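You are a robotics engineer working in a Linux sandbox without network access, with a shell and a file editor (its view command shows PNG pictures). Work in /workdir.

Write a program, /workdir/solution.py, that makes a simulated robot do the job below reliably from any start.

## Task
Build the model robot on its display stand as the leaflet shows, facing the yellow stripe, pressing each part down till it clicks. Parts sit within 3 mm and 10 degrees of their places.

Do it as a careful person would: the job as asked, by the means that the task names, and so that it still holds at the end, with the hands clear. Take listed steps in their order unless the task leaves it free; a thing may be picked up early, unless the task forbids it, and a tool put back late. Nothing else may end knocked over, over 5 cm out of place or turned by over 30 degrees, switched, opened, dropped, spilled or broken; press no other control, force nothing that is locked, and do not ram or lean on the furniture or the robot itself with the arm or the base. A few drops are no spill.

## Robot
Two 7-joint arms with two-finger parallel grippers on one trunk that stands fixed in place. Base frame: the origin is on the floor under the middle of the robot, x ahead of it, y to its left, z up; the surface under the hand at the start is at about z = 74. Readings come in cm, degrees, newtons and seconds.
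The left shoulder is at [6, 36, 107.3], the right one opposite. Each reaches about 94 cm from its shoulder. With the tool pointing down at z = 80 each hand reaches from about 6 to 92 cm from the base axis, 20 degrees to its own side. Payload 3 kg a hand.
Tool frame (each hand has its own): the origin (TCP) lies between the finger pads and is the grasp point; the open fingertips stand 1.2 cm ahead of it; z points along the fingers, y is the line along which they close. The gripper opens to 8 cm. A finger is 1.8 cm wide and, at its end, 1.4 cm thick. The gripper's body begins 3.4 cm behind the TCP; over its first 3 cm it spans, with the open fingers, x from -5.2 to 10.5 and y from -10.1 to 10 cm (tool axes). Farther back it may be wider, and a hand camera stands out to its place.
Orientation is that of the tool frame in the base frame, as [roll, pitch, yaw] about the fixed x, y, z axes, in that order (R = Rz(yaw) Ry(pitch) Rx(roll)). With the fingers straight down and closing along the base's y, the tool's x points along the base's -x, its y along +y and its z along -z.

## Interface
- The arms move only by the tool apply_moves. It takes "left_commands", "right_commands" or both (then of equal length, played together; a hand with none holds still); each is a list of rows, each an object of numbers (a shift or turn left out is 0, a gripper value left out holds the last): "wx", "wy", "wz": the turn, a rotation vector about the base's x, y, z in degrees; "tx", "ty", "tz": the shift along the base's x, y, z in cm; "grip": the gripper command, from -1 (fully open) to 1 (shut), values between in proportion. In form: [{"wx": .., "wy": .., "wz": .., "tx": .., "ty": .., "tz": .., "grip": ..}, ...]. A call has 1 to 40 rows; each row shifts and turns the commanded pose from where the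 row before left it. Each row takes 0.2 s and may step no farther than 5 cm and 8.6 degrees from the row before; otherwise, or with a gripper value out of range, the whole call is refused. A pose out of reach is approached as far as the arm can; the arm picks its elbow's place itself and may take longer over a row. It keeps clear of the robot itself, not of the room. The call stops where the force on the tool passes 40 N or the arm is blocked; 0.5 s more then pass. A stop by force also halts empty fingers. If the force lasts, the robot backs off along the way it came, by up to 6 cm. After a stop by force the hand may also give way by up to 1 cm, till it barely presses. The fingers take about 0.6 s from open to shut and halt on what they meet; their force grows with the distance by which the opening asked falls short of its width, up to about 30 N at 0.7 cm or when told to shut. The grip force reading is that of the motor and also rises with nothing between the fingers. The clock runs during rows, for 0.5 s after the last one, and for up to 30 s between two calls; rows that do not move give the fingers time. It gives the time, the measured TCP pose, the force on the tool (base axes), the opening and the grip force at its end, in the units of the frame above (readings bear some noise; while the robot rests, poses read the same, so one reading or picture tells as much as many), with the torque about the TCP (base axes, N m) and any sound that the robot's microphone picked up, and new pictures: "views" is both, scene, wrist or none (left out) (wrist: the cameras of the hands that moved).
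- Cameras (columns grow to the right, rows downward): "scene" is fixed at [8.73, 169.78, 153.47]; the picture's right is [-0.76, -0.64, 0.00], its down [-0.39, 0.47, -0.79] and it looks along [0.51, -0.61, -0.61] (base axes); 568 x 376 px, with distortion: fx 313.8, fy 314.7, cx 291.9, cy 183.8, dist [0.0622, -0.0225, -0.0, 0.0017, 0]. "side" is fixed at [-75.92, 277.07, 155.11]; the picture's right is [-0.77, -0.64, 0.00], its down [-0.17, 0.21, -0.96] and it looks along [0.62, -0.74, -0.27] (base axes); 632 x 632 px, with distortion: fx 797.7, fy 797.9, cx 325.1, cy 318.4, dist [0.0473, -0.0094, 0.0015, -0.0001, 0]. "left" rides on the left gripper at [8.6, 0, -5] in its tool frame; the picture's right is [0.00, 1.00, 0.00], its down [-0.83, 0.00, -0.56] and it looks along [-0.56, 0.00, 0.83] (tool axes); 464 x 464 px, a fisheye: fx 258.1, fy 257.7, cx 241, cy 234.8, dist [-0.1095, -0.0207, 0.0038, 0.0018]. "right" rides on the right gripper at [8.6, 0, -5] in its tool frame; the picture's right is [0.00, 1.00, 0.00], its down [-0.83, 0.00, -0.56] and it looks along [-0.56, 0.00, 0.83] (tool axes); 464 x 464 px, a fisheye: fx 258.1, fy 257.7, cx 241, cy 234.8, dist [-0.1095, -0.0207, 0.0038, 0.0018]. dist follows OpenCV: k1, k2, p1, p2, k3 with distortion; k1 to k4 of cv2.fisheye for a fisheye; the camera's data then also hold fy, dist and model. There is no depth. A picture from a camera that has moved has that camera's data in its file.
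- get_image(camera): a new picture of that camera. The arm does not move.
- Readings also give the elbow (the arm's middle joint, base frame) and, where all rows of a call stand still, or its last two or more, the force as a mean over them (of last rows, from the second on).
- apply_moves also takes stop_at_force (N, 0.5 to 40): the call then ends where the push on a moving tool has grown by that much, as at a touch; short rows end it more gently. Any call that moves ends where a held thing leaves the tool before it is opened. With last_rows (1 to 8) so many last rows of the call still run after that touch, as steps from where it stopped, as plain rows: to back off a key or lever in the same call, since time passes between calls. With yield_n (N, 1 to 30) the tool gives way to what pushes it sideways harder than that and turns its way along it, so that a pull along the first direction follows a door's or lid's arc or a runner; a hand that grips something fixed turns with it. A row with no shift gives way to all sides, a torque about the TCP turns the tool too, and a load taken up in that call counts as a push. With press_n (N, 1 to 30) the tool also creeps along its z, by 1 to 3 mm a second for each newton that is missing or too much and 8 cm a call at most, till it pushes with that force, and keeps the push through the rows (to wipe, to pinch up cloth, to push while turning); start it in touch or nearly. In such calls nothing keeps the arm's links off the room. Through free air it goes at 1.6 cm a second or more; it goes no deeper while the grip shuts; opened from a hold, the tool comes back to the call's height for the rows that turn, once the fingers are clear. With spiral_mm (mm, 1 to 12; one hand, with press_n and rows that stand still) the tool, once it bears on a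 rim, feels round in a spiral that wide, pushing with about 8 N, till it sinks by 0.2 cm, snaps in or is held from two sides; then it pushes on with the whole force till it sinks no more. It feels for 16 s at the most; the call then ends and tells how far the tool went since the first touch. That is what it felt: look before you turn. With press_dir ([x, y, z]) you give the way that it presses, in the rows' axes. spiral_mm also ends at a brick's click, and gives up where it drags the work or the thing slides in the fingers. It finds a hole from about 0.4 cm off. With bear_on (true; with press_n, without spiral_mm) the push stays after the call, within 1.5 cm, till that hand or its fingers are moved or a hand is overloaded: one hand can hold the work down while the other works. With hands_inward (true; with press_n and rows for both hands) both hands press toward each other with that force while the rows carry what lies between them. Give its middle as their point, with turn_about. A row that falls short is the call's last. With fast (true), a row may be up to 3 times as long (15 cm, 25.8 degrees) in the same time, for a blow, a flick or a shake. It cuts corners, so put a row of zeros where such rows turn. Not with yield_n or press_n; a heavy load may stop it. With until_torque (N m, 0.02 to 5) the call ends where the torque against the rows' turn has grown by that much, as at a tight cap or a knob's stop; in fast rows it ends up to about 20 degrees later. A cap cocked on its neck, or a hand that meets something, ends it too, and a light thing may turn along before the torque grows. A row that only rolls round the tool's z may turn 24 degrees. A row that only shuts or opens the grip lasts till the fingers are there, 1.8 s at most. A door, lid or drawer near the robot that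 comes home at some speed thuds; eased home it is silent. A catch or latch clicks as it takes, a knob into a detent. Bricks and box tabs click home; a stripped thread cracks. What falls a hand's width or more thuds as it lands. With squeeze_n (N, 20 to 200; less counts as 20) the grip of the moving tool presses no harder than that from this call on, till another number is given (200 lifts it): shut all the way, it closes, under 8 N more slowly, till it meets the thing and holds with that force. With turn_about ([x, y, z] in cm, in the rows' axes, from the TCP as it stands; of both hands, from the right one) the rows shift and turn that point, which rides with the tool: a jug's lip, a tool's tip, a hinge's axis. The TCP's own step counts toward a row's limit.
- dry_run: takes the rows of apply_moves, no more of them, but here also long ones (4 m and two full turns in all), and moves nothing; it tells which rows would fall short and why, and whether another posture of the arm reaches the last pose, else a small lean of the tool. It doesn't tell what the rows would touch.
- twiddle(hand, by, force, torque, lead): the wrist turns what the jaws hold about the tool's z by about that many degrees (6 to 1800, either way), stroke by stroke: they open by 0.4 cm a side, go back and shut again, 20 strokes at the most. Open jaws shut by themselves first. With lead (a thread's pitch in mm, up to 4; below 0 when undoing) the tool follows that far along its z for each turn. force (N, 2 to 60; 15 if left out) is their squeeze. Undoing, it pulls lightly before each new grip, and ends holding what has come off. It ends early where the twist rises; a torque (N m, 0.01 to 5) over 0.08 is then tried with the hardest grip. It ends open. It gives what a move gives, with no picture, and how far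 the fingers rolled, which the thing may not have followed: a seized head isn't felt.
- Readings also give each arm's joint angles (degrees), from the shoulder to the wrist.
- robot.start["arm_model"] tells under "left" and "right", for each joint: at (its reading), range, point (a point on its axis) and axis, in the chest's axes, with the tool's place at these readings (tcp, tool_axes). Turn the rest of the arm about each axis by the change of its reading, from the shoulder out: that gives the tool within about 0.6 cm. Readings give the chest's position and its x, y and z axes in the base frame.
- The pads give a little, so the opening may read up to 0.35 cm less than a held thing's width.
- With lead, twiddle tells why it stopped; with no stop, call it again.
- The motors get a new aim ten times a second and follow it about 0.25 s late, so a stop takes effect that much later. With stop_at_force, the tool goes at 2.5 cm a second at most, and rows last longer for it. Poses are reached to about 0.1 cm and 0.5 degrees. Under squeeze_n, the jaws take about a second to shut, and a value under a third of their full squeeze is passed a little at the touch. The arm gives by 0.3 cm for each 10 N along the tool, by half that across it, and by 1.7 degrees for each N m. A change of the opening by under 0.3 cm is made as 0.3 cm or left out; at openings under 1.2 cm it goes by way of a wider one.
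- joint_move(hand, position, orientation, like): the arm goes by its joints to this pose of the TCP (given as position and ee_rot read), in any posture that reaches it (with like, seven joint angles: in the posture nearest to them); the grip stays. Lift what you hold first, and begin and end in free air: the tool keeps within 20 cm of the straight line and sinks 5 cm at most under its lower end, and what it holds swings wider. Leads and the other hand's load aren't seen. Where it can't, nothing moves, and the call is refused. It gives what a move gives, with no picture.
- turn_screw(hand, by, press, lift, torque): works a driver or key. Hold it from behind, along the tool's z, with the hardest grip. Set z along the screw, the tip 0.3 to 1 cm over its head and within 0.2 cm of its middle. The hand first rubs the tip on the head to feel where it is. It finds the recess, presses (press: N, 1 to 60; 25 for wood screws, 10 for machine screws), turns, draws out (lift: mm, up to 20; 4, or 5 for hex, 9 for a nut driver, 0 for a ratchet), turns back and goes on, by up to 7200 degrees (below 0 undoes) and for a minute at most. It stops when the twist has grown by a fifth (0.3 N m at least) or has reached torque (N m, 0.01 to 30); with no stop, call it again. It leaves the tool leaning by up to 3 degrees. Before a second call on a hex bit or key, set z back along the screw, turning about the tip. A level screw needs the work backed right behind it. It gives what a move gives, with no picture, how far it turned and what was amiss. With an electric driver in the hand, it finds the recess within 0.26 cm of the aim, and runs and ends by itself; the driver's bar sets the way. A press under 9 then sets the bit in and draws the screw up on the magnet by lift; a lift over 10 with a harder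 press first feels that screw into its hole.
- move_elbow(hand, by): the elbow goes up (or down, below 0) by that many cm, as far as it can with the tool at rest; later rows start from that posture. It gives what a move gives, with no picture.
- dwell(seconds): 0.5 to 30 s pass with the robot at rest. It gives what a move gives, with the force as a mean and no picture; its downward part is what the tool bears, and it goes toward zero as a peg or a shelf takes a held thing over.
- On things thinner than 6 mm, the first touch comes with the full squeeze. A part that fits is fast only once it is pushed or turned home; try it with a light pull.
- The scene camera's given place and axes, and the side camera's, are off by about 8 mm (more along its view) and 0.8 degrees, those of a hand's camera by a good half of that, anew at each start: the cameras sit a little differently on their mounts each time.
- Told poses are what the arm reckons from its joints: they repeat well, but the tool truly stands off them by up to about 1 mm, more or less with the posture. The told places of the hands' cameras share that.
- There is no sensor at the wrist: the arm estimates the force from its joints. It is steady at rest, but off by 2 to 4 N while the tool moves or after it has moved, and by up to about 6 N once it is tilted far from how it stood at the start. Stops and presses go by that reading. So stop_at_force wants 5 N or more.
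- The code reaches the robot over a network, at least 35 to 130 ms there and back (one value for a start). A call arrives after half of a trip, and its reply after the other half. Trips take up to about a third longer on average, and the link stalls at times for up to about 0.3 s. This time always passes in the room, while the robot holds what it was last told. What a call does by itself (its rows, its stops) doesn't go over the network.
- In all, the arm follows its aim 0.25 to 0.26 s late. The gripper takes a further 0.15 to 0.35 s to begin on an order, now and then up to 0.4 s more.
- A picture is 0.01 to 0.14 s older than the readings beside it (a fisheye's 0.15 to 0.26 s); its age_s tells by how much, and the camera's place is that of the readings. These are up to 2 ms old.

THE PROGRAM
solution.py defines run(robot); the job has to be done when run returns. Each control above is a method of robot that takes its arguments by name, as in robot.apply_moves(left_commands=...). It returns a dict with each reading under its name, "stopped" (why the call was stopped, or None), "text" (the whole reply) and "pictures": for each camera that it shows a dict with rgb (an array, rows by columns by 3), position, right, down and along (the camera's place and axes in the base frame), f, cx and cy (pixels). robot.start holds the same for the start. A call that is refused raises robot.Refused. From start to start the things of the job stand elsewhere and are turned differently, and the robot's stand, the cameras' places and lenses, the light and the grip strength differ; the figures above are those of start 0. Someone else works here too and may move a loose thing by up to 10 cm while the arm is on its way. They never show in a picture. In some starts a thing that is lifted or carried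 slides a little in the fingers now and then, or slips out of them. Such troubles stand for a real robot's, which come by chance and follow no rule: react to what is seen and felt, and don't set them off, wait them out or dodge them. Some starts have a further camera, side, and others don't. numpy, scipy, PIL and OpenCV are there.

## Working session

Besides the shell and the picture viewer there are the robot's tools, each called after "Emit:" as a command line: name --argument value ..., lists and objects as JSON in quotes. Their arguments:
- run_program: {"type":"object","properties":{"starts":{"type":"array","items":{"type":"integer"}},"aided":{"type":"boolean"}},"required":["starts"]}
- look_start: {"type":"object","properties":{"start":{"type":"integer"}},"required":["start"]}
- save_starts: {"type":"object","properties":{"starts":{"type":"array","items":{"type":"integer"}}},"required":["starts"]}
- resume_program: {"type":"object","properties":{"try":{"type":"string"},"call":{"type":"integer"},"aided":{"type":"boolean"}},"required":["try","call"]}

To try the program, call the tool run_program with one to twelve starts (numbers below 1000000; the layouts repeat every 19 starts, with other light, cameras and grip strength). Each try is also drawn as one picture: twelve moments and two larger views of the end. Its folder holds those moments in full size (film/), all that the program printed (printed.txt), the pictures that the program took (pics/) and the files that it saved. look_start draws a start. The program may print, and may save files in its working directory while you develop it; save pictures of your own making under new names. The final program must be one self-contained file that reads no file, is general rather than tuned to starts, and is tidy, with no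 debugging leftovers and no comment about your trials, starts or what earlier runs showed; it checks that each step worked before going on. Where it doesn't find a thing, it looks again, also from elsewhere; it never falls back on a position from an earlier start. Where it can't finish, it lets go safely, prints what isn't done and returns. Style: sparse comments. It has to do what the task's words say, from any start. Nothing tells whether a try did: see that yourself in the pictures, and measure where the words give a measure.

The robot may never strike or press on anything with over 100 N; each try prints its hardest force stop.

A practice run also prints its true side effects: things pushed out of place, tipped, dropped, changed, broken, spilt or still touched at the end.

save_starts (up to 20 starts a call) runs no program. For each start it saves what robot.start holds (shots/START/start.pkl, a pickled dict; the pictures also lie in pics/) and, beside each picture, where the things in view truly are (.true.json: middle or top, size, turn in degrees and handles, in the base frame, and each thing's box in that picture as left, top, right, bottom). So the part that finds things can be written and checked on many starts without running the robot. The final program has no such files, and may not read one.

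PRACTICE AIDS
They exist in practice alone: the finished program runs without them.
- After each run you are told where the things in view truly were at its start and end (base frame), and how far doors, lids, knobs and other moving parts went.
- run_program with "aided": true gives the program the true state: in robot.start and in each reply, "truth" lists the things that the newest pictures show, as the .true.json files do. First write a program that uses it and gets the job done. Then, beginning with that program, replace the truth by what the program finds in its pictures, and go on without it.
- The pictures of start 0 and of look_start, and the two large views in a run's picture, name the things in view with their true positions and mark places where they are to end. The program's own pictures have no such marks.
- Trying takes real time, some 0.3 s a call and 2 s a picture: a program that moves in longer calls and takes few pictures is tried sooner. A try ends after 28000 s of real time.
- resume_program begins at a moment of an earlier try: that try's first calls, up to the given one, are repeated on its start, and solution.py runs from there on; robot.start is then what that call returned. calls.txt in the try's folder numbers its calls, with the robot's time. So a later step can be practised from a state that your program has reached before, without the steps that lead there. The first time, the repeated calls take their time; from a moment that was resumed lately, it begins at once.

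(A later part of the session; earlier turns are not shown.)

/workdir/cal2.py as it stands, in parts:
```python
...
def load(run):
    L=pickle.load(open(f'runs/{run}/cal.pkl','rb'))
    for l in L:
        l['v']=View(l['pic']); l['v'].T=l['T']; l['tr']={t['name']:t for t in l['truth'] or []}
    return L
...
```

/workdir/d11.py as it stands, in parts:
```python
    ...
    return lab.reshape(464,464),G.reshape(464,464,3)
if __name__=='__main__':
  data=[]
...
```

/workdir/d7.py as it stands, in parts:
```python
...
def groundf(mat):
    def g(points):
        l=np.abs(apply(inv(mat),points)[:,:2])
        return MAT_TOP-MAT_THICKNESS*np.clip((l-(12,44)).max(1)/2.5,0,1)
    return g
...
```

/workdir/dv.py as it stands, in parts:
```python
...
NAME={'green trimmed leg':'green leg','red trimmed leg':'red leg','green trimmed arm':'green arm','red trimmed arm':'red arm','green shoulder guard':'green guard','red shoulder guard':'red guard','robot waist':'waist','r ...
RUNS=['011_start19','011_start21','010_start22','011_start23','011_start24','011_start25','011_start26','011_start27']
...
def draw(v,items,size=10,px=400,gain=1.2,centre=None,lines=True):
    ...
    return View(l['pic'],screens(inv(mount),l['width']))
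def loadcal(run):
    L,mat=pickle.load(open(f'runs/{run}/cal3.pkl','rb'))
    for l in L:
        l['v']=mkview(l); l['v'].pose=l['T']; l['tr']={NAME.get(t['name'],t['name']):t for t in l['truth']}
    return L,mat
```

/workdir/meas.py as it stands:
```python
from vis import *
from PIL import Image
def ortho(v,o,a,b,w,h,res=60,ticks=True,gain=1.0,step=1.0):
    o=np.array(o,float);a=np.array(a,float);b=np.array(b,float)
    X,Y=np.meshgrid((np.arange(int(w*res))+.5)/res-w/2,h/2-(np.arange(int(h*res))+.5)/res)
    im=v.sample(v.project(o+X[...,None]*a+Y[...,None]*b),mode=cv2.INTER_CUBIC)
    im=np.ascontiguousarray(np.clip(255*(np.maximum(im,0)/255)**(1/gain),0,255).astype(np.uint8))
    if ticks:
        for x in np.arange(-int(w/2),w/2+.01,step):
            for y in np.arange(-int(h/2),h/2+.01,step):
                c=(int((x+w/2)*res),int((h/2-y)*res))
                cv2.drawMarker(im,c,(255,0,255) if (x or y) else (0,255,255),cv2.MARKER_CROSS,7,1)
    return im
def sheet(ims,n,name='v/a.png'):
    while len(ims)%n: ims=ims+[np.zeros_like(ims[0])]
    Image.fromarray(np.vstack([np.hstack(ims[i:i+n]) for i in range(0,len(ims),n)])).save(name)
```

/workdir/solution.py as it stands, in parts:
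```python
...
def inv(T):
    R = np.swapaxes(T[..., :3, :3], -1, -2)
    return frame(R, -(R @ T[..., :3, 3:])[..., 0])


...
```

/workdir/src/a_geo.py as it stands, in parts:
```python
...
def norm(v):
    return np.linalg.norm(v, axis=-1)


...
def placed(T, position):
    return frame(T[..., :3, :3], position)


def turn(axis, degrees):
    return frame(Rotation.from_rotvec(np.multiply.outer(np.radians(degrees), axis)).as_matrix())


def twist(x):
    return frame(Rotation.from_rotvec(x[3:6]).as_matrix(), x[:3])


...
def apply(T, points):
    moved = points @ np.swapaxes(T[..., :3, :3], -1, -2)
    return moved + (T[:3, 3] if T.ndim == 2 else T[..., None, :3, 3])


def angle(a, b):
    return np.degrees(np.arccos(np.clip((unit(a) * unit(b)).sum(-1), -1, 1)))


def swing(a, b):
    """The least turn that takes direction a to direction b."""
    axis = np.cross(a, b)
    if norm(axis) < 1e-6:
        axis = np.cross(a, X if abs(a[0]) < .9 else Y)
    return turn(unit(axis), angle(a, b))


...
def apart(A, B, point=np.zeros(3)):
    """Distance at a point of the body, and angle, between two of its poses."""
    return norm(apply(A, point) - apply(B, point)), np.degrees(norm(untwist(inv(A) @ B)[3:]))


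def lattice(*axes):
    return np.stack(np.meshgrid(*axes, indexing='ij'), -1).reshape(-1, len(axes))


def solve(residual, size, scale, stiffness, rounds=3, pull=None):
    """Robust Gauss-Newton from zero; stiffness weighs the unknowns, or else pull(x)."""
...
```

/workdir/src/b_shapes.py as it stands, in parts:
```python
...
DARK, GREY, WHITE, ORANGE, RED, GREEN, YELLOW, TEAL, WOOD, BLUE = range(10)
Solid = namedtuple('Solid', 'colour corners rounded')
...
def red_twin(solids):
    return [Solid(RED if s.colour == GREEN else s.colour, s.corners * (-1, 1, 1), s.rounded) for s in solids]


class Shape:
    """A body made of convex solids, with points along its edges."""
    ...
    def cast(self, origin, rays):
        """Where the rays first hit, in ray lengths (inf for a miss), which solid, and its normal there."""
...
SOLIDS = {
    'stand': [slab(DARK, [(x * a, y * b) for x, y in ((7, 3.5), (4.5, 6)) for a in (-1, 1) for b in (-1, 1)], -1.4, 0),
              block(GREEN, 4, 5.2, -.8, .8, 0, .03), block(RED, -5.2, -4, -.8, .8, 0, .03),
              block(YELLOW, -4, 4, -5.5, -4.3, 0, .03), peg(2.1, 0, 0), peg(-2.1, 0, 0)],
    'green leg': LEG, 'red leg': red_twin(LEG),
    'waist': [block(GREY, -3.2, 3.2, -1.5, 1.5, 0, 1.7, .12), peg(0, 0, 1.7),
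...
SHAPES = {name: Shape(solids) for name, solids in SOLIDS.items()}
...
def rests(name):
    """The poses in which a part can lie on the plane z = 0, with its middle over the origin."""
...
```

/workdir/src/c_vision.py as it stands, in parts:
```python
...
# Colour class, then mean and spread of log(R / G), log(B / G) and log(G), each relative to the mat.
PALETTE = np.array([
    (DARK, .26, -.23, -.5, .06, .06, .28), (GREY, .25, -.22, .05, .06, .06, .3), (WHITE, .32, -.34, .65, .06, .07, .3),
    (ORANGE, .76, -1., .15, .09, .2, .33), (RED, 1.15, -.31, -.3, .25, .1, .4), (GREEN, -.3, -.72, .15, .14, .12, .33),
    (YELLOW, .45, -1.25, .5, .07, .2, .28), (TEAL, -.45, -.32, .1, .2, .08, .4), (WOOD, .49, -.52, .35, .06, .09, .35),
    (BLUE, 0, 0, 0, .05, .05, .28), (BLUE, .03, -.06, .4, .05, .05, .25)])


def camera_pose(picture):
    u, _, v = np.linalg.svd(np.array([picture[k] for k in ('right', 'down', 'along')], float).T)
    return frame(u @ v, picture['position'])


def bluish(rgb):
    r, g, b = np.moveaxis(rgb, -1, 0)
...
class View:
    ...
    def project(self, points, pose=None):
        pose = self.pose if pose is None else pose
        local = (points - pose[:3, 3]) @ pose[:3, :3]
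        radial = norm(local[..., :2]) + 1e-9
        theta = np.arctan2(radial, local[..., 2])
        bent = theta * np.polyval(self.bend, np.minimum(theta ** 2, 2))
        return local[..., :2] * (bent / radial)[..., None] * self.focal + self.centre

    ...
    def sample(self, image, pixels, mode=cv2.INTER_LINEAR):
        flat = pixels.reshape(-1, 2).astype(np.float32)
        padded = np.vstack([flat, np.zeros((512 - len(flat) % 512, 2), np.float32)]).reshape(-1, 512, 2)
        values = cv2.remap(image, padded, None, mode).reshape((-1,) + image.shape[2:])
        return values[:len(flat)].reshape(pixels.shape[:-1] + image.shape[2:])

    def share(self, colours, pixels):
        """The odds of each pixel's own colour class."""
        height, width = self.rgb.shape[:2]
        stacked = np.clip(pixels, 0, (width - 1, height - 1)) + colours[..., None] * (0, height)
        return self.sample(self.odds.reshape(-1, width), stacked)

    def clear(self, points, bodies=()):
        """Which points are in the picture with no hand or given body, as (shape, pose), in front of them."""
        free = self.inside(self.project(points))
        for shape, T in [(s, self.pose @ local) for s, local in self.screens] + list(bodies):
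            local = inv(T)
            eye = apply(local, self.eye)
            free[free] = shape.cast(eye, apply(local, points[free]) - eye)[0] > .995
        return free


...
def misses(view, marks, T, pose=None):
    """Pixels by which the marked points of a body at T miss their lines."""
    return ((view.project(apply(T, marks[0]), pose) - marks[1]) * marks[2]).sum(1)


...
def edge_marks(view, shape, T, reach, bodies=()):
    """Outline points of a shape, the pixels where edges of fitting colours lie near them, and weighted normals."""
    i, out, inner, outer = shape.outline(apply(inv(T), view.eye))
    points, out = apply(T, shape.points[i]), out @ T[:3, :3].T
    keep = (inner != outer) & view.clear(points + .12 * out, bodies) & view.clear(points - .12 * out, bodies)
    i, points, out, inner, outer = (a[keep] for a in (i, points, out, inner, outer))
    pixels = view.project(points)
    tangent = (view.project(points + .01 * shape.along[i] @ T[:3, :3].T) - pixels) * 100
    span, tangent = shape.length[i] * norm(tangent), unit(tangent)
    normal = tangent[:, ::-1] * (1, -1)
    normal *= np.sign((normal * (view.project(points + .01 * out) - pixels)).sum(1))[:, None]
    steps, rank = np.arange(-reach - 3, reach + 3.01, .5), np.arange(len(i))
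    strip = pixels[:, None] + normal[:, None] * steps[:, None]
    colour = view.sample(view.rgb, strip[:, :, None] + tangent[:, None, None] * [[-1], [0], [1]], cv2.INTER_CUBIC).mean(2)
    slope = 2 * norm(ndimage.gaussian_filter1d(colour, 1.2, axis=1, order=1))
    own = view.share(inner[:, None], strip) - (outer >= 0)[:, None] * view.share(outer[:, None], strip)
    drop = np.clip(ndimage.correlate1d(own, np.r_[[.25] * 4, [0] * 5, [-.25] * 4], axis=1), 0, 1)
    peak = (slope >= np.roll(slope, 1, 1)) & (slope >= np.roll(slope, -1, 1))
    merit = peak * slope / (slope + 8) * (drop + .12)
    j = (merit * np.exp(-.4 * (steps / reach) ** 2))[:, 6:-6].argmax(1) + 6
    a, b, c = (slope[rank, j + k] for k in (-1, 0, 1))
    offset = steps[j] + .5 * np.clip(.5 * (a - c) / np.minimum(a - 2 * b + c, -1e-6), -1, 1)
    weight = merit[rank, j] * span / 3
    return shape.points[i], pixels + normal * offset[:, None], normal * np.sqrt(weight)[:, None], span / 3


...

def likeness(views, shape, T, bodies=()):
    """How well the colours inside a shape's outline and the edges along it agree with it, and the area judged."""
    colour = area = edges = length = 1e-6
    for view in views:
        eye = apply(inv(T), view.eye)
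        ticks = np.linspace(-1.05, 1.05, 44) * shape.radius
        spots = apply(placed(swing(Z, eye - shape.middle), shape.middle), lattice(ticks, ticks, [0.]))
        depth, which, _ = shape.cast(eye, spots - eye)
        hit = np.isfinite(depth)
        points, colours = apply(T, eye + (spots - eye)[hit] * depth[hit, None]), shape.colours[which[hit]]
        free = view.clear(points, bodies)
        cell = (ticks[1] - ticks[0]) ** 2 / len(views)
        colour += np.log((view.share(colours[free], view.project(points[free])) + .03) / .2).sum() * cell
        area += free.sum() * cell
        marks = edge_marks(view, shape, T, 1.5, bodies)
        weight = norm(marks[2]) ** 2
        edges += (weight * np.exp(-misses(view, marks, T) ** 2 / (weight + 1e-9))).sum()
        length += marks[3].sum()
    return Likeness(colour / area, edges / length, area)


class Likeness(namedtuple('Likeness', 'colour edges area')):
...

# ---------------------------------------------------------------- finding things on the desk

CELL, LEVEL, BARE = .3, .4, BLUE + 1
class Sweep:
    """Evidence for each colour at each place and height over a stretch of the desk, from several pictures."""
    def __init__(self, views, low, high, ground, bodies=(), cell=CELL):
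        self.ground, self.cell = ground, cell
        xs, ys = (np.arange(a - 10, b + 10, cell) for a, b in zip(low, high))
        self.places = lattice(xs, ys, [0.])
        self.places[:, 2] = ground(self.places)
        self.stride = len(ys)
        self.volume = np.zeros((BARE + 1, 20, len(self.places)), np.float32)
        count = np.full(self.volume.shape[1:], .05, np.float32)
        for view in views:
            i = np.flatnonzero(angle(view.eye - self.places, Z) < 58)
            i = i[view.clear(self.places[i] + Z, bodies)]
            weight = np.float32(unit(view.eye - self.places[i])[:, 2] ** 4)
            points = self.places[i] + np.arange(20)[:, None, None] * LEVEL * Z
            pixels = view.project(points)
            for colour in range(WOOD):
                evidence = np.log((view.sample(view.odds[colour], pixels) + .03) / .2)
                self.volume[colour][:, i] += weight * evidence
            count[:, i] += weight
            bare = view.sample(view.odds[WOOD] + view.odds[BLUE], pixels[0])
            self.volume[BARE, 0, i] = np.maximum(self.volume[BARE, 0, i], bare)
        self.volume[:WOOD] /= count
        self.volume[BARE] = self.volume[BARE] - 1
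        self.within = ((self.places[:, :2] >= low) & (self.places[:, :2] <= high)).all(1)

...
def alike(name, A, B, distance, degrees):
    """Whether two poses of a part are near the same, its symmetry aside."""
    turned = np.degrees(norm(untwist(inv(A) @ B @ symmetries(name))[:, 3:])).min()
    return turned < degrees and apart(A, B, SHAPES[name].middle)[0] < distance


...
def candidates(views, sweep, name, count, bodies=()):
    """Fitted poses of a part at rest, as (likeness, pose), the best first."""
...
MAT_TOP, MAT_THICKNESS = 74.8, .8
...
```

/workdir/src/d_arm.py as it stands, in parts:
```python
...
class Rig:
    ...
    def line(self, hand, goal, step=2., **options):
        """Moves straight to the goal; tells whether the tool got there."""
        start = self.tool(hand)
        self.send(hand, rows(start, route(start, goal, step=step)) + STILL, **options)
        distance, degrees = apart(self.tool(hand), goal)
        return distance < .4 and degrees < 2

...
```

View /workdir/v/a.png

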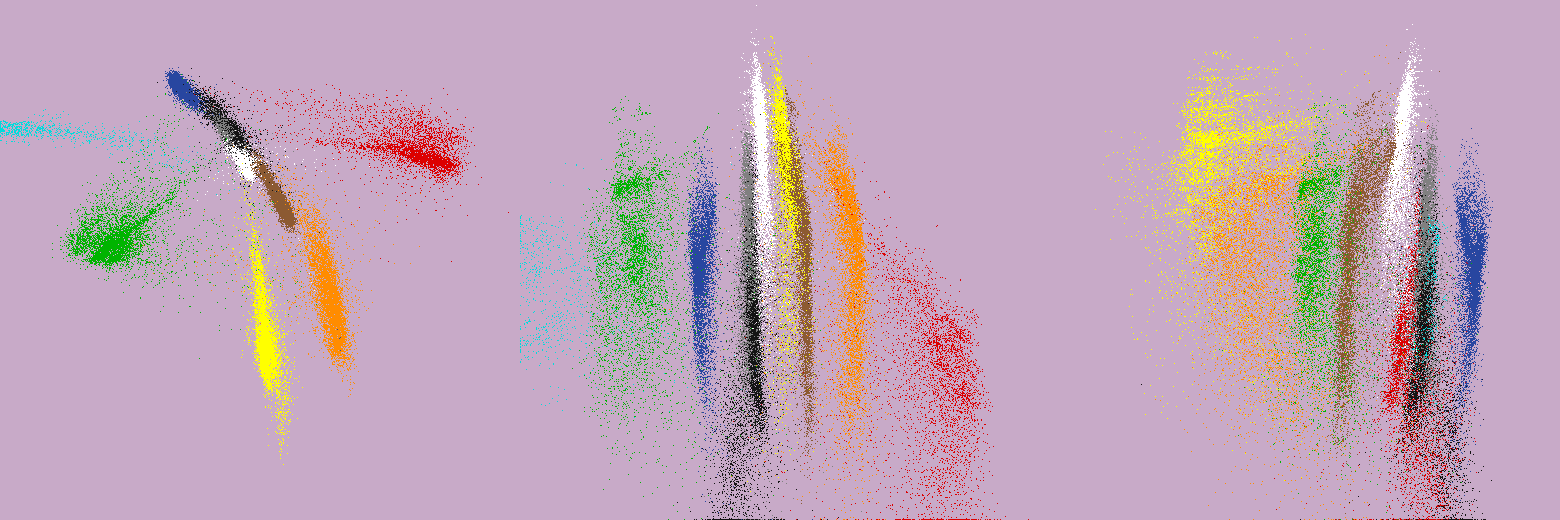

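```bash
cd /workdir && cat > d12.py <<'E'
import numpy as np
d=np.load('v/tones.npy')
N='DARK GREY WHITE ORANGE RED GREEN YELLOW TEAL WOOD BLUE'.split()
for k in range(10):
    t=d[d[:,3]==k][:,:3]; 
    for lo,hi in((2,35),(35,99)):
        a,b=np.percentile(t[:,2],[lo,hi]); u=t[(t[:,2]>a)&(t[:,2]<=b)]
        m=np.median(u,0); s=(np.percentile(u,90,axis=0)-np.percentile(u,10,axis=0))/2.56
        print(N[k],m.round(2),s.round(3))
E
python3 d12.py
```

```text
DARK [ 0.26 -0.22 -0.71] [0.07  0.086 0.248]
DARK [ 0.27 -0.23 -0.19] [0.02  0.025 0.204]
GREY [ 0.25 -0.23 -0.34] [0.038 0.051 0.204]
GREY [ 0.25 -0.22  0.26] [0.02  0.025 0.214]
WHITE [ 0.32 -0.35  0.34] [0.03  0.044 0.222]
WHITE [ 0.3  -0.33  0.86] [0.019 0.024 0.135]
ORANGE [ 0.76 -0.93 -0.37] [0.059 0.191 0.229]
ORANGE [ 0.74 -1.    0.33] [0.061 0.178 0.222]
RED [ 1.22 -0.24 -0.92] [0.181 0.099 0.21 ]
RED [ 1.19 -0.31 -0.35] [0.17  0.058 0.232]
GREEN [-0.3  -0.7  -0.28] [0.175 0.127 0.207]
GREEN [-0.32 -0.72  0.28] [0.111 0.079 0.207]
YELLOW [ 0.45 -1.22  0.34] [0.042 0.184 0.271]
YELLOW [ 0.42 -1.17  0.76] [0.024 0.165 0.133]
TEAL [-0.69 -0.22 -0.33] [0.273 0.046 0.083]
TEAL [-0.68 -0.2   0.07] [0.257 0.032 0.182]
WOOD [ 0.53 -0.59 -0.26] [0.03  0.048 0.212]
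WOOD [ 0.49 -0.52  0.42] [0.045 0.075 0.226]
BLUE [ 0.   -0.01 -0.17] [0.03  0.029 0.168]
BLUE [ 0.   -0.    0.15] [0.032 0.033 0.138]
```

```bash
cd /workdir && python3 - <<'E'
import re
s=open('src/c_vision.py').read()
a=s.index('PALETTE = np.array(['); b=s.index('def camera_pose')
s=s[:a]+'''PALETTE = np.array([
    (DARK, .26, -.22, -.85, .08, .09, .35), (DARK, .27, -.23, -.3, .05, .05, .25),
    (GREY, .25, -.23, -.3, .06, .06, .27), (GREY, .25, -.22, .25, .045, .05, .25),
    (WHITE, .32, -.35, .35, .045, .05, .27), (WHITE, .3, -.33, .85, .045, .05, .22),
    (ORANGE, .76, -.93, -.37, .07, .19, .3), (ORANGE, .74, -1, .33, .07, .19, .28),
    (RED, 1.15, -.24, -.9, .22, .11, .3), (RED, 1.15, -.31, -.3, .22, .09, .3),
    (GREEN, -.28, -.68, -.3, .18, .13, .3), (GREEN, -.32, -.72, .28, .13, .11, .27),
    (YELLOW, .45, -1.2, .25, .06, .2, .33), (YELLOW, .42, -1.17, .75, .05, .2, .22), (TEAL, -.6, -.23, -.05, .27, .07, .35),
    (WOOD, .53, -.58, -.26, .045, .06, .3), (WOOD, .48, -.52, .42, .055, .08, .28),
    (BLUE, 0, 0, -.25, .05, .05, .3), (BLUE, 0, 0, .05, .045, .045, .22), (BLUE, .04, -.06, .4, .05, .05, .25)])


'''+s[b:]
a=s.index('def likeness'); b=s.index('# ---------------------------------------------------------------- finding things')
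s=s[:a]+'''class Likeness(namedtuple('Likeness', 'quality size')):
    @property
    def score(self):
        return (self.quality - .2) * self.size


def likeness(views, shape, T, bodies=()):
    """How well a shape's colours and edges agree with the pictures. Small solids count for more than their area."""
    count = len(shape.solids)
    colour, area = np.zeros(count), np.full(count, 1e-6)
    edges = length = 1e-6
    for view in views:
        eye = apply(inv(T), view.eye)
        ticks = np.linspace(-1.05, 1.05, 48) * shape.radius
        spots = apply(placed(swing(Z, eye - shape.middle), shape.middle), lattice(ticks, ticks, [0.]))
        depth, which, _ = shape.cast(eye, spots - eye)
        hit = np.isfinite(depth)
        points = apply(T, eye + (spots - eye)[hit] * depth[hit, None])
        free = view.clear(points, bodies)
        which, cell = which[hit][free], (ticks[1] - ticks[0]) ** 2 / len(views)
        colour += np.bincount(which, view.evidence(shape.colours[which], view.project(points[free])), count) * cell
        area += np.bincount(which, minlength=count) * cell
        marks = edge_marks(view, shape, T, 1.5, bodies)
        weight = norm(marks[2]) ** 2
        edges += (weight * np.exp(-misses(view, marks, T) ** 2 / (weight + 1e-9))).sum()
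        length += marks[3].sum()
    size = np.sqrt(area).sum()
    return Likeness((colour / np.sqrt(area)).sum() / size / 3 + edges / length, size)


'''+s[b:]
s=s.replace('''    def clear(self, points''','''    def evidence(self, colours, pixels):
        return np.log((self.share(colours, pixels) + .03) / .2)

    def clear(self, points''')
s=s.replace('''        self.volume[BARE] = self.volume[BARE] - 1
''','''        self.volume[:WOOD] -= self.volume[BARE, 0]
        self.volume[BARE] -= 1
''')
open('src/c_vision.py','w').write(s)
E
cat > d9.py <<'E'
from d7 import *
def sunk(mat,n,T):
    P=apply(T,SHAPES[n].corners); l=np.abs(apply(inv(mat),P)[:,:2])
    g=MAT_TOP-MAT_THICKNESS*np.clip((l-(11.7,43.7)).max(1)/.3,0,1)
    return (g-P[:,2]).max()
for run in sys.argv[1:] or RUNS:
    L,mat=loadcal(run); t0=time.time(); ims=[]; out={}; ref=pickle.load(open(f'runs/{run}/ref.pkl','rb')); line=[]
    for tn,n in NAME.items():
        ls=[l for l in L if l['tag']==tn]
        if not ls or n not in ref: continue
        V=[l['v'] for l in ls]; c=apply(ref[n],SHAPES[n].middle)
        sw=Sweep(V,c[:2]-3,c[:2]+3,groundf(mat),cell=.2)
        f=candidates(V,sw,n,12)
        good=[x for x in f if alike(n,ref[n],x[1],.3,15)]; bad=[x for x in f if not alike(n,ref[n],x[1],.3,15)]
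        if not good: print(run,n,'NONE'); continue
        line.append(f'{good[0][0].quality:.2f}/{sunk(mat,n,good[0][1]):.2f}')
        if bad and bad[0][0].score>.85*good[0][0].score: print(f'{run} {n:12s} q={good[0][0].quality:.2f} s={good[0][0].score:.2f}',[f'q={b[0].quality:.2f} s={b[0].score:.2f} tilt={angle(b[1][:3,2],Z):.0f} turn={apart(b[1],ref[n])[1]:.0f} sunk={sunk(mat,n,b[1]):.2f}' for b in bad[:2]])
    print(run,' '.join(line))
E
time python3 d9.py
```

```text
011_start19 green leg NONE
011_start19 head         q=0.93 s=3.42 ['q=0.80 s=3.01 tilt=18 turn=180 sunk=-0.17', 'q=0.87 s=2.87 tilt=162 turn=179 sunk=-0.05']
011_start19 0.72/0.00 0.70/0.01 0.75/0.07 1.08/0.13 1.05/-0.15 0.80/0.08 0.73/-0.06 0.66/0.04 0.93/-0.15 0.88/0.05 0.95/-0.05 0.89/0.05
011_start21 head         q=0.75 s=2.72 ['q=0.78 s=2.57 tilt=85 turn=179 sunk=0.04', 'q=0.75 s=2.45 tilt=94 turn=93 sunk=0.10']
011_start21 0.57/0.34 0.81/0.02 0.65/0.14 0.72/0.06 1.11/-0.05 1.17/0.10 0.90/0.11 0.63/-0.05 0.70/-0.01 0.75/-0.00 0.82/0.05 1.07/-0.09 0.77/0.04
010_start22 head         q=0.97 s=3.74 ['q=0.91 s=3.21 tilt=94 turn=93 sunk=0.16', 'q=0.81 s=2.90 tilt=86 turn=179 sunk=0.11']
010_start22 0.60/0.42 0.75/0.02 0.66/0.17 0.68/0.01 0.99/0.08 1.10/0.01 0.71/0.09 0.69/-0.03 0.65/-0.03 0.97/-0.01 0.97/0.06 1.05/0.02 0.72/0.13
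011_start23 waist        q=0.85 s=5.09 ['q=0.84 s=4.69 tilt=179 turn=180 sunk=0.73', 'q=0.59 s=2.61 tilt=1 turn=179 sunk=0.11']
011_start23 head         q=0.91 s=3.41 ['q=0.87 s=3.05 tilt=92 turn=93 sunk=0.13', 'q=0.82 s=2.97 tilt=89 turn=180 sunk=0.15']
011_start23 0.67/0.30 0.68/-0.01 0.68/0.11 0.68/0.14 1.05/0.03 1.05/0.04 0.85/0.07 0.55/-0.09 0.66/-0.01 0.91/0.02 0.94/0.04 1.05/-0.03 0.80/0.04
011_start24 head         q=0.84 s=3.10 ['q=0.75 s=2.71 tilt=87 turn=180 sunk=0.17', 'q=0.78 s=2.64 tilt=94 turn=94 sunk=0.21']
011_start24 beacon NONE
011_start24 0.73/0.24 0.79/0.00 0.70/0.15 0.64/0.20 1.02/0.01 1.11/-0.00 0.80/0.06 0.55/-0.04 0.70/0.04 0.84/0.00 0.96/-0.15 0.92/0.07
011_start25 head         q=0.77 s=2.91 ['q=0.80 s=2.74 tilt=71 turn=179 sunk=-0.11', 'q=0.80 s=2.73 tilt=109 turn=90 sunk=-0.03']
011_start25 0.75/0.21 0.67/0.04 0.76/0.10 0.71/0.10 1.06/0.07 1.03/-0.02 0.67/0.09 0.66/-0.04 0.77/-0.12 0.79/0.03 1.15/0.04 0.78/0.06
011_start26 0.59/0.45 0.73/-0.01 0.76/0.12 0.77/0.13 1.08/0.02 1.17/0.13 0.75/0.05 0.71/-0.07 0.75/-0.14 0.79/0.02 0.92/0.04 1.05/-0.02 0.85/0.08
011_start27 waist        q=0.76 s=4.44 ['q=0.76 s=4.19 tilt=159 turn=180 sunk=0.25', 'q=0.52 s=1.91 tilt=162 turn=177 sunk=0.32']
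011_start27 0.60/0.27 0.76/0.04 0.69/0.14 0.74/0.11 1.07/0.02 1.07/-0.00 0.76/0.03 0.61/-0.02 0.73/-0.16 0.95/0.07 0.92/0.05 1.11/-0.02 0.97/0.07
real	1m22.243s
user	1m21.389s
sys	0m2.107s
```

```bash
cd /workdir && cat > d13.py <<'E'
from d7 import *
ims=[]
for run,n in (('011_start19','green leg'),('011_start21','green leg'),('011_start26','green leg'),('011_start24','beacon')):
    L,mat=loadcal(run); ref=pickle.load(open(f'runs/{run}/ref.pkl','rb'))
    V=[l['v'] for l in L if NAME.get(l['tag'])==n]; T=ref[n]
    print(apply(T,SHAPES[n].middle),[l['tr'][n] for l in L if NAME.get(l['tag'])==n][0],T[:3,:3])
    ims+=[draw(v,[(SHAPES[n],T)],2.2*SHAPES[n].radius,380) for v in V]
sheet(ims,4)
E
python3 d13.py
```

```text
[ 62.14 -36.48  76.18] {'name': 'green trimmed leg', 'centre': [62.1, -36.5, 76.3], 'size': [3.2, 4.8, 7.5], 'yaw': -95.0, 'tilt': 92, 'foot_top_z': [74.6, 78.0]} [[-0.09 -0.99 -0.09]
 [-0.03  0.1  -0.99]
 [ 1.   -0.09 -0.03]]
[ 72.4  -23.58  76.17] {'name': 'green trimmed leg', 'centre': [72.4, -23.6, 76.3], 'size': [3.2, 4.8, 7.5], 'yaw': 70.0, 'tilt': 92, 'foot_top_z': [74.6, 78.0]} [[ 0.08  0.94  0.33]
 [-0.   -0.34  0.94]
 [ 1.   -0.08 -0.02]]
[ 54.84 -22.54  76.11] {'name': 'green trimmed leg', 'centre': [54.8, -22.6, 76.3], 'size': [3.2, 4.8, 7.5], 'yaw': 23.0, 'tilt': 92, 'foot_top_z': [74.6, 78.0]} [[ 0.05  0.39  0.92]
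 [-0.07 -0.92  0.39]
 [ 1.   -0.08 -0.02]]
[ 60.15 -25.45  74.94] {'name': 'yellow beacon', 'centre': [60.1, -25.5, 74.9], 'size': [1.6, 1.6, 2.0], 'yaw': -138.0, 'tilt': 159, 'foot_top_z': [73.7, 76.2]} [[ 0.12 -0.93  0.35]
 [-0.99 -0.12  0.04]
 [ 0.01 -0.35 -0.93]]
```

View /workdir/v/a.png

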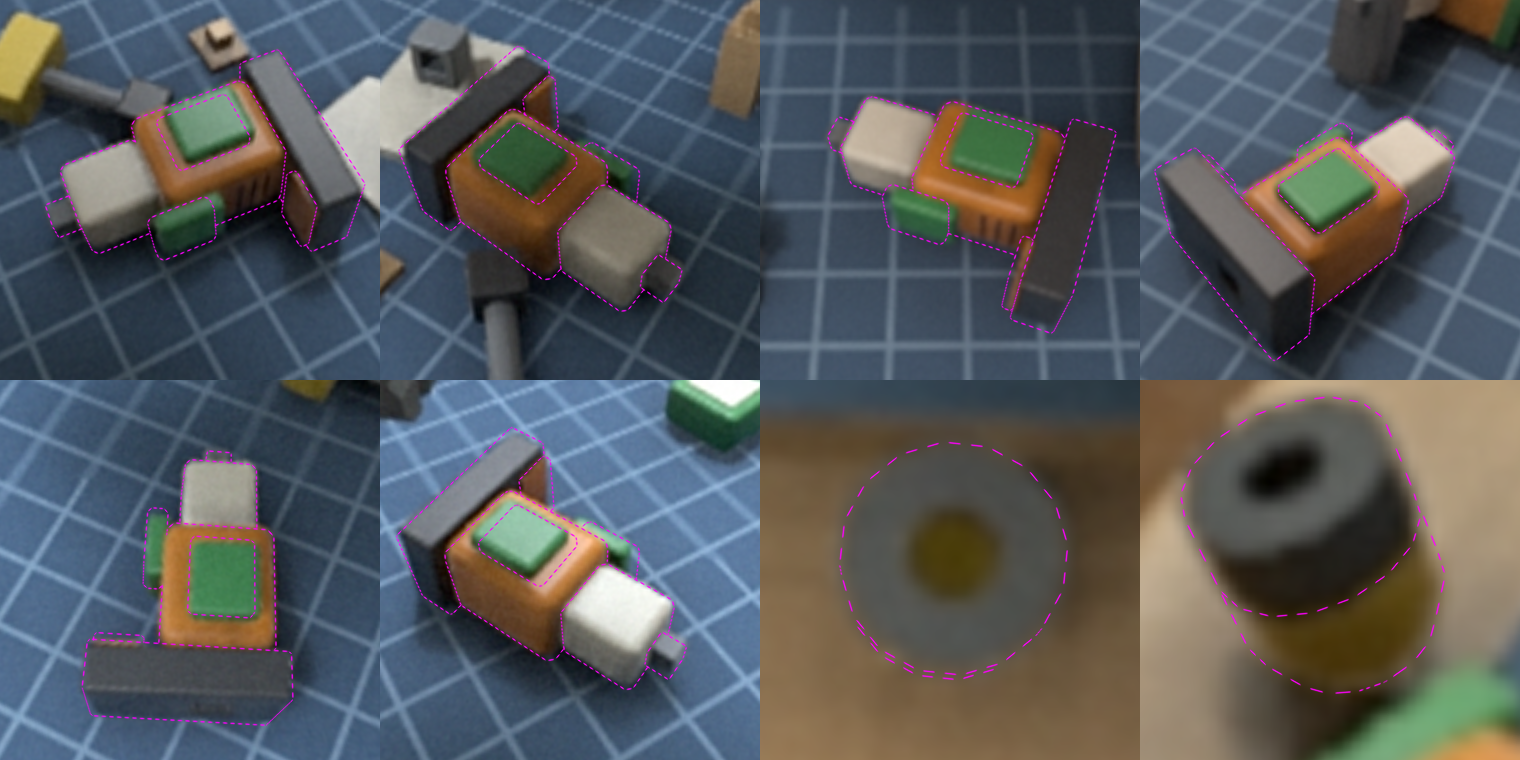

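```bash
cd /workdir && cat > d13.py <<'E'
from d7 import *
ims=[]
for r in rests('green leg'): print(r[2])
for run,n in (('011_start19','green leg'),('011_start21','green leg'),('011_start26','green leg')):
    L,mat=loadcal(run); ref=pickle.load(open(f'runs/{run}/ref.pkl','rb'))
    V=[l['v'] for l in L if NAME.get(l['tag'])==n]; T=ref[n]; sh=SHAPES[n]
    T=T@turn(Z,-4.6)
    T[:3,3]+=np.array([l['tr'][n] for l in L if NAME.get(l['tag'])==n][0]['centre'])-apply(T,sh.middle)
    print(T[2],likeness(V,sh,T))
    U=fit(V,sh,T,(3,2,1.5,1.5)); print(U[2],likeness(V,sh,U),apply(U,sh.middle))
    W=ref[n]; print(likeness(V,sh,W))
    for k in range(3): W=fit(V,sh,W); print(W[2],likeness(V,sh,W))
    ims+=[draw(v,[(sh,U)],2.2*sh.radius,380) for v in V]
sheet(ims,4)
E
python3 d13.py
```

```text
[ 1.    0.   -0.06  1.57]
[-1.   0.   0.   1.7]
[ 0.   -1.   -0.09  1.8 ]
[ 0.    0.96 -0.28  3.3 ]
[0. 0. 1. 0.]
[ 1.   -0.01 -0.03 76.32] Likeness(quality=np.float64(0.4162911992034778), size=np.float64(12.854631098154393))
[ 1.   -0.09 -0.03 76.15] Likeness(quality=np.float64(0.5301127140342539), size=np.float64(12.958515047637427)) [ 62.14 -36.49  76.19]
Likeness(quality=np.float64(0.5300504893648142), size=np.float64(12.942682978817047))
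[ 1.   -0.09 -0.03 76.12] Likeness(quality=np.float64(0.5290429564013716), size=np.float64(12.952466065686265))
[ 1.   -0.09 -0.02 76.12] Likeness(quality=np.float64(0.5290883434309275), size=np.float64(12.94613175567241))
[ 1.   -0.08 -0.02 76.11] Likeness(quality=np.float64(0.5282904323472759), size=np.float64(12.94613175567241))
[ 1.    0.   -0.02 76.29] Likeness(quality=np.float64(0.43474598017094707), size=np.float64(12.145868589031101))
[ 1.   -0.06 -0.03 76.16] Likeness(quality=np.float64(0.5682394112538227), size=np.float64(12.102707485970246)) [ 72.4  -23.59  76.18]
Likeness(quality=np.float64(0.5732249928990378), size=np.float64(12.148623912930253))
[ 1.   -0.08 -0.02 76.11] Likeness(quality=np.float64(0.5725235661902441), size=np.float64(12.156007783011617))
[ 1.   -0.08 -0.02 76.11] Likeness(quality=np.float64(0.571989514741559), size=np.float64(12.152112403402782))
[ 1.   -0.08 -0.02 76.12] Likeness(quality=np.float64(0.5732372564345993), size=np.float64(12.158159081910181))
[ 1.   -0.   -0.02 76.29] Likeness(quality=np.float64(0.5139420264171426), size=np.float64(12.358774014034278))
[ 1.   -0.04 -0.02 76.11] Likeness(quality=np.float64(0.6164911719735939), size=np.float64(12.270481695204149)) [ 54.82 -22.55  76.16]
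Likeness(quality=np.float64(0.6151667758664047), size=np.float64(12.380770750584487))
[ 1.   -0.08 -0.03 76.06] Likeness(quality=np.float64(0.6147180628899294), size=np.float64(12.384403539232302))
[ 1.   -0.08 -0.03 76.06] Likeness(quality=np.float64(0.6147940799369591), size=np.float64(12.384403539232302))
[ 1.   -0.08 -0.03 76.06] Likeness(quality=np.float64(0.6146982345041389), size=np.float64(12.384403539232302))
```

View /workdir/v/a.png

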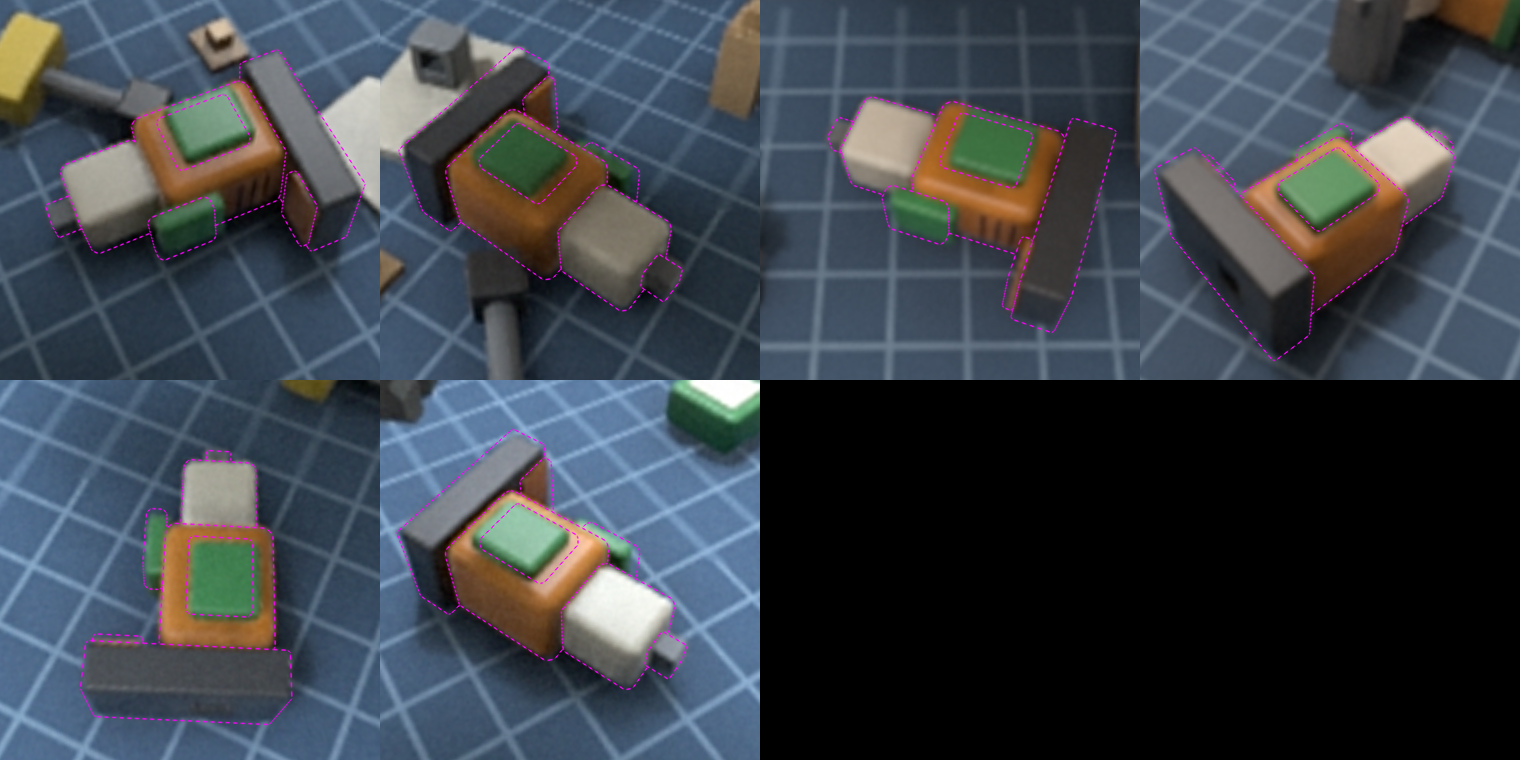

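```bash
cd /workdir && cat > dimfit.py <<'E'
from dv import *
def rebuilt(solids,B):
    out=[]
    for s,b in zip(solids,B):
        lo,hi=s.corners.min(0),s.corners.max(0)
        out.append(Solid(s.colour,b[0::2]+(s.corners-lo)/(hi-lo)*(b[1::2]-b[0::2]),s.rounded))
    return Shape(out)
def dimfit(solids,obs,rounds=(4,3,3,2,2,1.5,1.5),prior=60.,bias=0.):
    """obs: list of [views,T,mirror,bodies]"""
    sh=Shape(solids); B0=sh.bounds.copy(); B=B0.copy(); nb=B.size; N=nb+6*len(obs)+1; bb=bias
    for reach in rounds:
        sh=rebuilt(solids,B); tw=Shape(red_twin(sh.solids))
        H=np.zeros((N,N)); g=np.zeros(N); tot=[]
        for k,(V,T,mir,bod) in enumerate(obs):
            S=tw if mir else sh; M=np.array([-1,1,1]) if mir else np.ones(3)
            for v in V:
                m=edge_marks(v,S,T,reach,bod)
                if not len(m[0]): continue
                idx=np.array([np.flatnonzero((S.points==p).all(1))[0] for p in m[0]]); own=S.owner[idx]
                w=norm(m[2])+1e-9; n=m[2]/w[:,None]
                a,b=(v.sample(v.tone[...,2].copy(),m[1]+s*2*n) for s in(-1,1))
                con=np.clip(a-b,-1,1)*w
                r=misses(v,m,T)+bb*con
                Jp=np.stack([(misses(v,(m[0]+1e-3*e,)+m[1:],T)+bb*con-r)*1e3 for e in np.eye(3)],1)
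                J=np.zeros((len(r),N)); p=m[0]*M; t=(p-B[own][:,0::2])/(B[own][:,1::2]-B[own][:,0::2])
                for ax in range(3):
                    J[np.arange(len(r)),own*6+2*ax]=Jp[:,ax]*M[ax]*(1-t[:,ax]); J[np.arange(len(r)),own*6+2*ax+1]=Jp[:,ax]*M[ax]*t[:,ax]
                J[:,nb+6*k:nb+6*k+3]=Jp; J[:,nb+6*k+3:nb+6*k+6]=np.cross(m[0],Jp); J[:,-1]=con
                W=1/(1+(r/(reach/5))**2); H+=(J.T*W)@J; g+=J.T@(W*r); tot.append(np.abs(r/w)[w>.4])
        H[np.arange(nb),np.arange(nb)]+=prior; g[:nb]+=prior*(B-B0).ravel(); H[np.arange(nb,N),np.arange(nb,N)]+=1
        x=-np.linalg.solve(H,g); B=B+x[:nb].reshape(B.shape); bb+=x[-1]
        B[:,1::2]=np.maximum(B[:,1::2],B[:,0::2]+.02)
        for k,o in enumerate(obs): o[1]=o[1]@twist(x[nb+6*k:nb+6*k+6])
    info=np.diag(H)[:nb].reshape(B.shape)
    print('  bias',round(bb,2),'median px',np.median(np.concatenate(tot)).round(2),'size',B[:,1::2].max(0)-B[:,0::2].min(0))
    for s,b0,b,i in zip(solids,B0,B,info): print('  ','DARK GREY WHITE ORANGE RED GREEN YELLOW TEAL'.split()[s.colour].ljust(6),' '.join(f'{u:5.2f}>{w:5.2f}' if q>600 else f'{u:5.2f}      ' for u,w,q in zip(b0,b,i)))
    return rebuilt(solids,B)
if __name__=='__main__':
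    D={run:(loadcal(run),pickle.load(open(f'runs/{run}/ref.pkl','rb'))) for run in RUNS}
    for n in sys.argv[1:]:
        obs=[]
        for run,((L,mat),ref) in D.items():
            for m in ([n] if n in SHAPES else ['green '+n,'red '+n]):
                V=[l['v'] for l in L if NAME.get(l['tag'],l['tag'])==m]
                if m in ref and V: obs.append([V,fit(V,SHAPES[m],ref[m],(3,2)),m.startswith('red'),()])
        print(n); sh=dimfit(SOLIDS[n if n in SHAPES else 'green '+n],obs)
        sheet([draw(v,[(Shape(red_twin(sh.solids)) if o[2] else sh,o[1])],2.2*sh.radius,300) for o in obs[:5] for v in o[0][:2]],5,f'v/dim_{n}.png')
E
time python3 dimfit.py leg arm
```

```text
bash:  3220 Killed                     python3 dimfit.py leg arm

real	3m11.373s
user	0m27.817s
sys	1m12.764s
```

View /workdir/v/dim_leg.png

```text
The path /workdir/v/dim_leg.png does not exist. Please provide a valid path.
```

```bash
cd /workdir && python3 - <<'E'
s=open('dv.py').read()
s=s.replace('''def loadcal(run):
    L,mat=pickle.load(open(f'runs/{run}/cal3.pkl','rb'))
''','''def loadcal(run,tags=None):
    L,mat=pickle.load(open(f'runs/{run}/cal3.pkl','rb'))
    if tags: L=[l for l in L if NAME.get(l['tag'],l['tag']) in tags]
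''')
open('dv.py','w').write(s)
s=open('dimfit.py').read()
s=s.replace('''    D={run:(loadcal(run),pickle.load(open(f'runs/{run}/ref.pkl','rb'))) for run in RUNS}
    for n in sys.argv[1:]:
        obs=[]
''','''    for n in sys.argv[1:]:
        obs=[]; D={run:(loadcal(run,[n,'green '+n,'red '+n]),pickle.load(open(f'runs/{run}/ref.pkl','rb'))) for run in RUNS}
''')
open('dimfit.py','w').write(s)
E
export OMP_NUM_THREADS=1 OPENBLAS_NUM_THREADS=1; time python3 dimfit.py leg arm
```

```text
leg
  bias 0.29 median px 0.24 size [3.13 4.74 7.46]
   DARK   -1.50>-1.37  1.50> 1.38 -3.10>-3.10  1.70> 1.65  0.00> 0.09  1.20> 1.26
   ORANGE -1.30>-1.25  1.30> 1.26 -1.40>-1.38  1.40> 1.35  1.20> 1.34  4.60> 4.62
   WHITE  -1.00>-0.87  1.00> 0.86 -1.00>-0.97  1.00> 0.96  4.60> 4.74  6.80> 6.83
   GREY   -0.35>-0.34  0.35> 0.32 -0.35>-0.43  0.35> 0.23  6.80> 6.86  7.50> 7.55
   ORANGE -1.10>-1.08  1.10> 1.12 -3.00>-3.03 -1.80>-1.85  1.20> 1.25  1.50> 1.42
   GREEN  -0.90>-0.89  0.90> 0.87 -1.95>-1.91 -1.40>-1.33  3.50> 3.32  5.20> 5.06
   GREEN   1.30> 1.22  1.70> 1.76 -0.80>-0.69  0.80> 0.95  2.00> 1.91  4.00> 3.85
arm
  bias 0.32 median px 0.23 size [3.92 6.74 6.57]
   GREY   -0.80>-0.63  3.20> 3.15 -0.90>-1.09  0.90> 0.86  0.00>-0.05  1.20> 1.22
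   GREY    1.75        2.45> 2.31 -0.35>-0.43  0.35> 0.22  1.20        1.90> 1.93
   WHITE   1.40> 1.35  2.90> 2.95 -0.80>-0.89  0.80> 0.66 -2.80>-2.78  0.00>-0.13
   ORANGE  1.10> 1.10  3.20> 3.20 -3.50        1.10> 1.04 -4.70>-4.64 -2.80>-2.89
   GREEN   1.05> 1.00  3.25> 3.29 -4.10>-3.90 -3.50>-3.25 -4.75>-4.64 -2.75>-2.82
   DARK    1.30> 1.30  3.00> 3.01 -5.70>-5.69 -4.10>-3.97 -4.50>-4.53 -3.00>-2.97
   GREY    1.75> 1.83  2.45> 2.49 -5.25>-5.15 -4.55>-4.49 -3.00>-2.91 -2.30>-2.28
real	0m15.384s
user	0m14.162s
sys	0m1.118s
```

```bash
cd /workdir && export OMP_NUM_THREADS=1 OPENBLAS_NUM_THREADS=1; cp src/c_vision.py v/c_keep.py; for g in 1.6 2.2; do cp v/c_keep.py src/c_vision.py; python3 - $g <<'E'
import sys
g=sys.argv[1]
s=open('src/c_vision.py').read()
s=s.replace('''    slope = 2 * norm(ndimage.gaussian_filter1d(colour, 1.2, axis=1, order=1))
''',f'''    light = (np.maximum(colour, 0) + 4) ** {g}
    slope = norm(ndimage.gaussian_filter1d(light, 1.2, axis=1, order=1) * light.mean(1, keepdims=True) ** (1 / {g} - 1)) * 2 / {g}
''')
open('src/c_vision.py','w').write(s)
E
echo gamma $g; python3 dimfit.py leg mallet shield| grep bias; done; cp v/c_keep.py src/c_vision.py;  python3 dimfit.py leg mallet shield| grep bias
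```

```text
gamma 1.6
  bias 0.06 median px 0.24 size [3.13 4.74 7.46]
  bias 0.05 median px 0.21 size [1.55 2.92 5.55]
  bias 0.11 median px 0.18 size [3.96 1.83 6.02]
gamma 2.2
  bias -0.12 median px 0.25 size [3.12 4.74 7.46]
  bias -0.22 median px 0.21 size [1.54 2.92 5.55]
  bias -0.06 median px 0.18 size [3.96 1.83 6.03]
  bias 0.29 median px 0.24 size [3.13 4.74 7.46]
  bias 0.42 median px 0.21 size [1.55 2.91 5.55]
  bias 0.36 median px 0.2 size [3.95 1.84 6.01]
```

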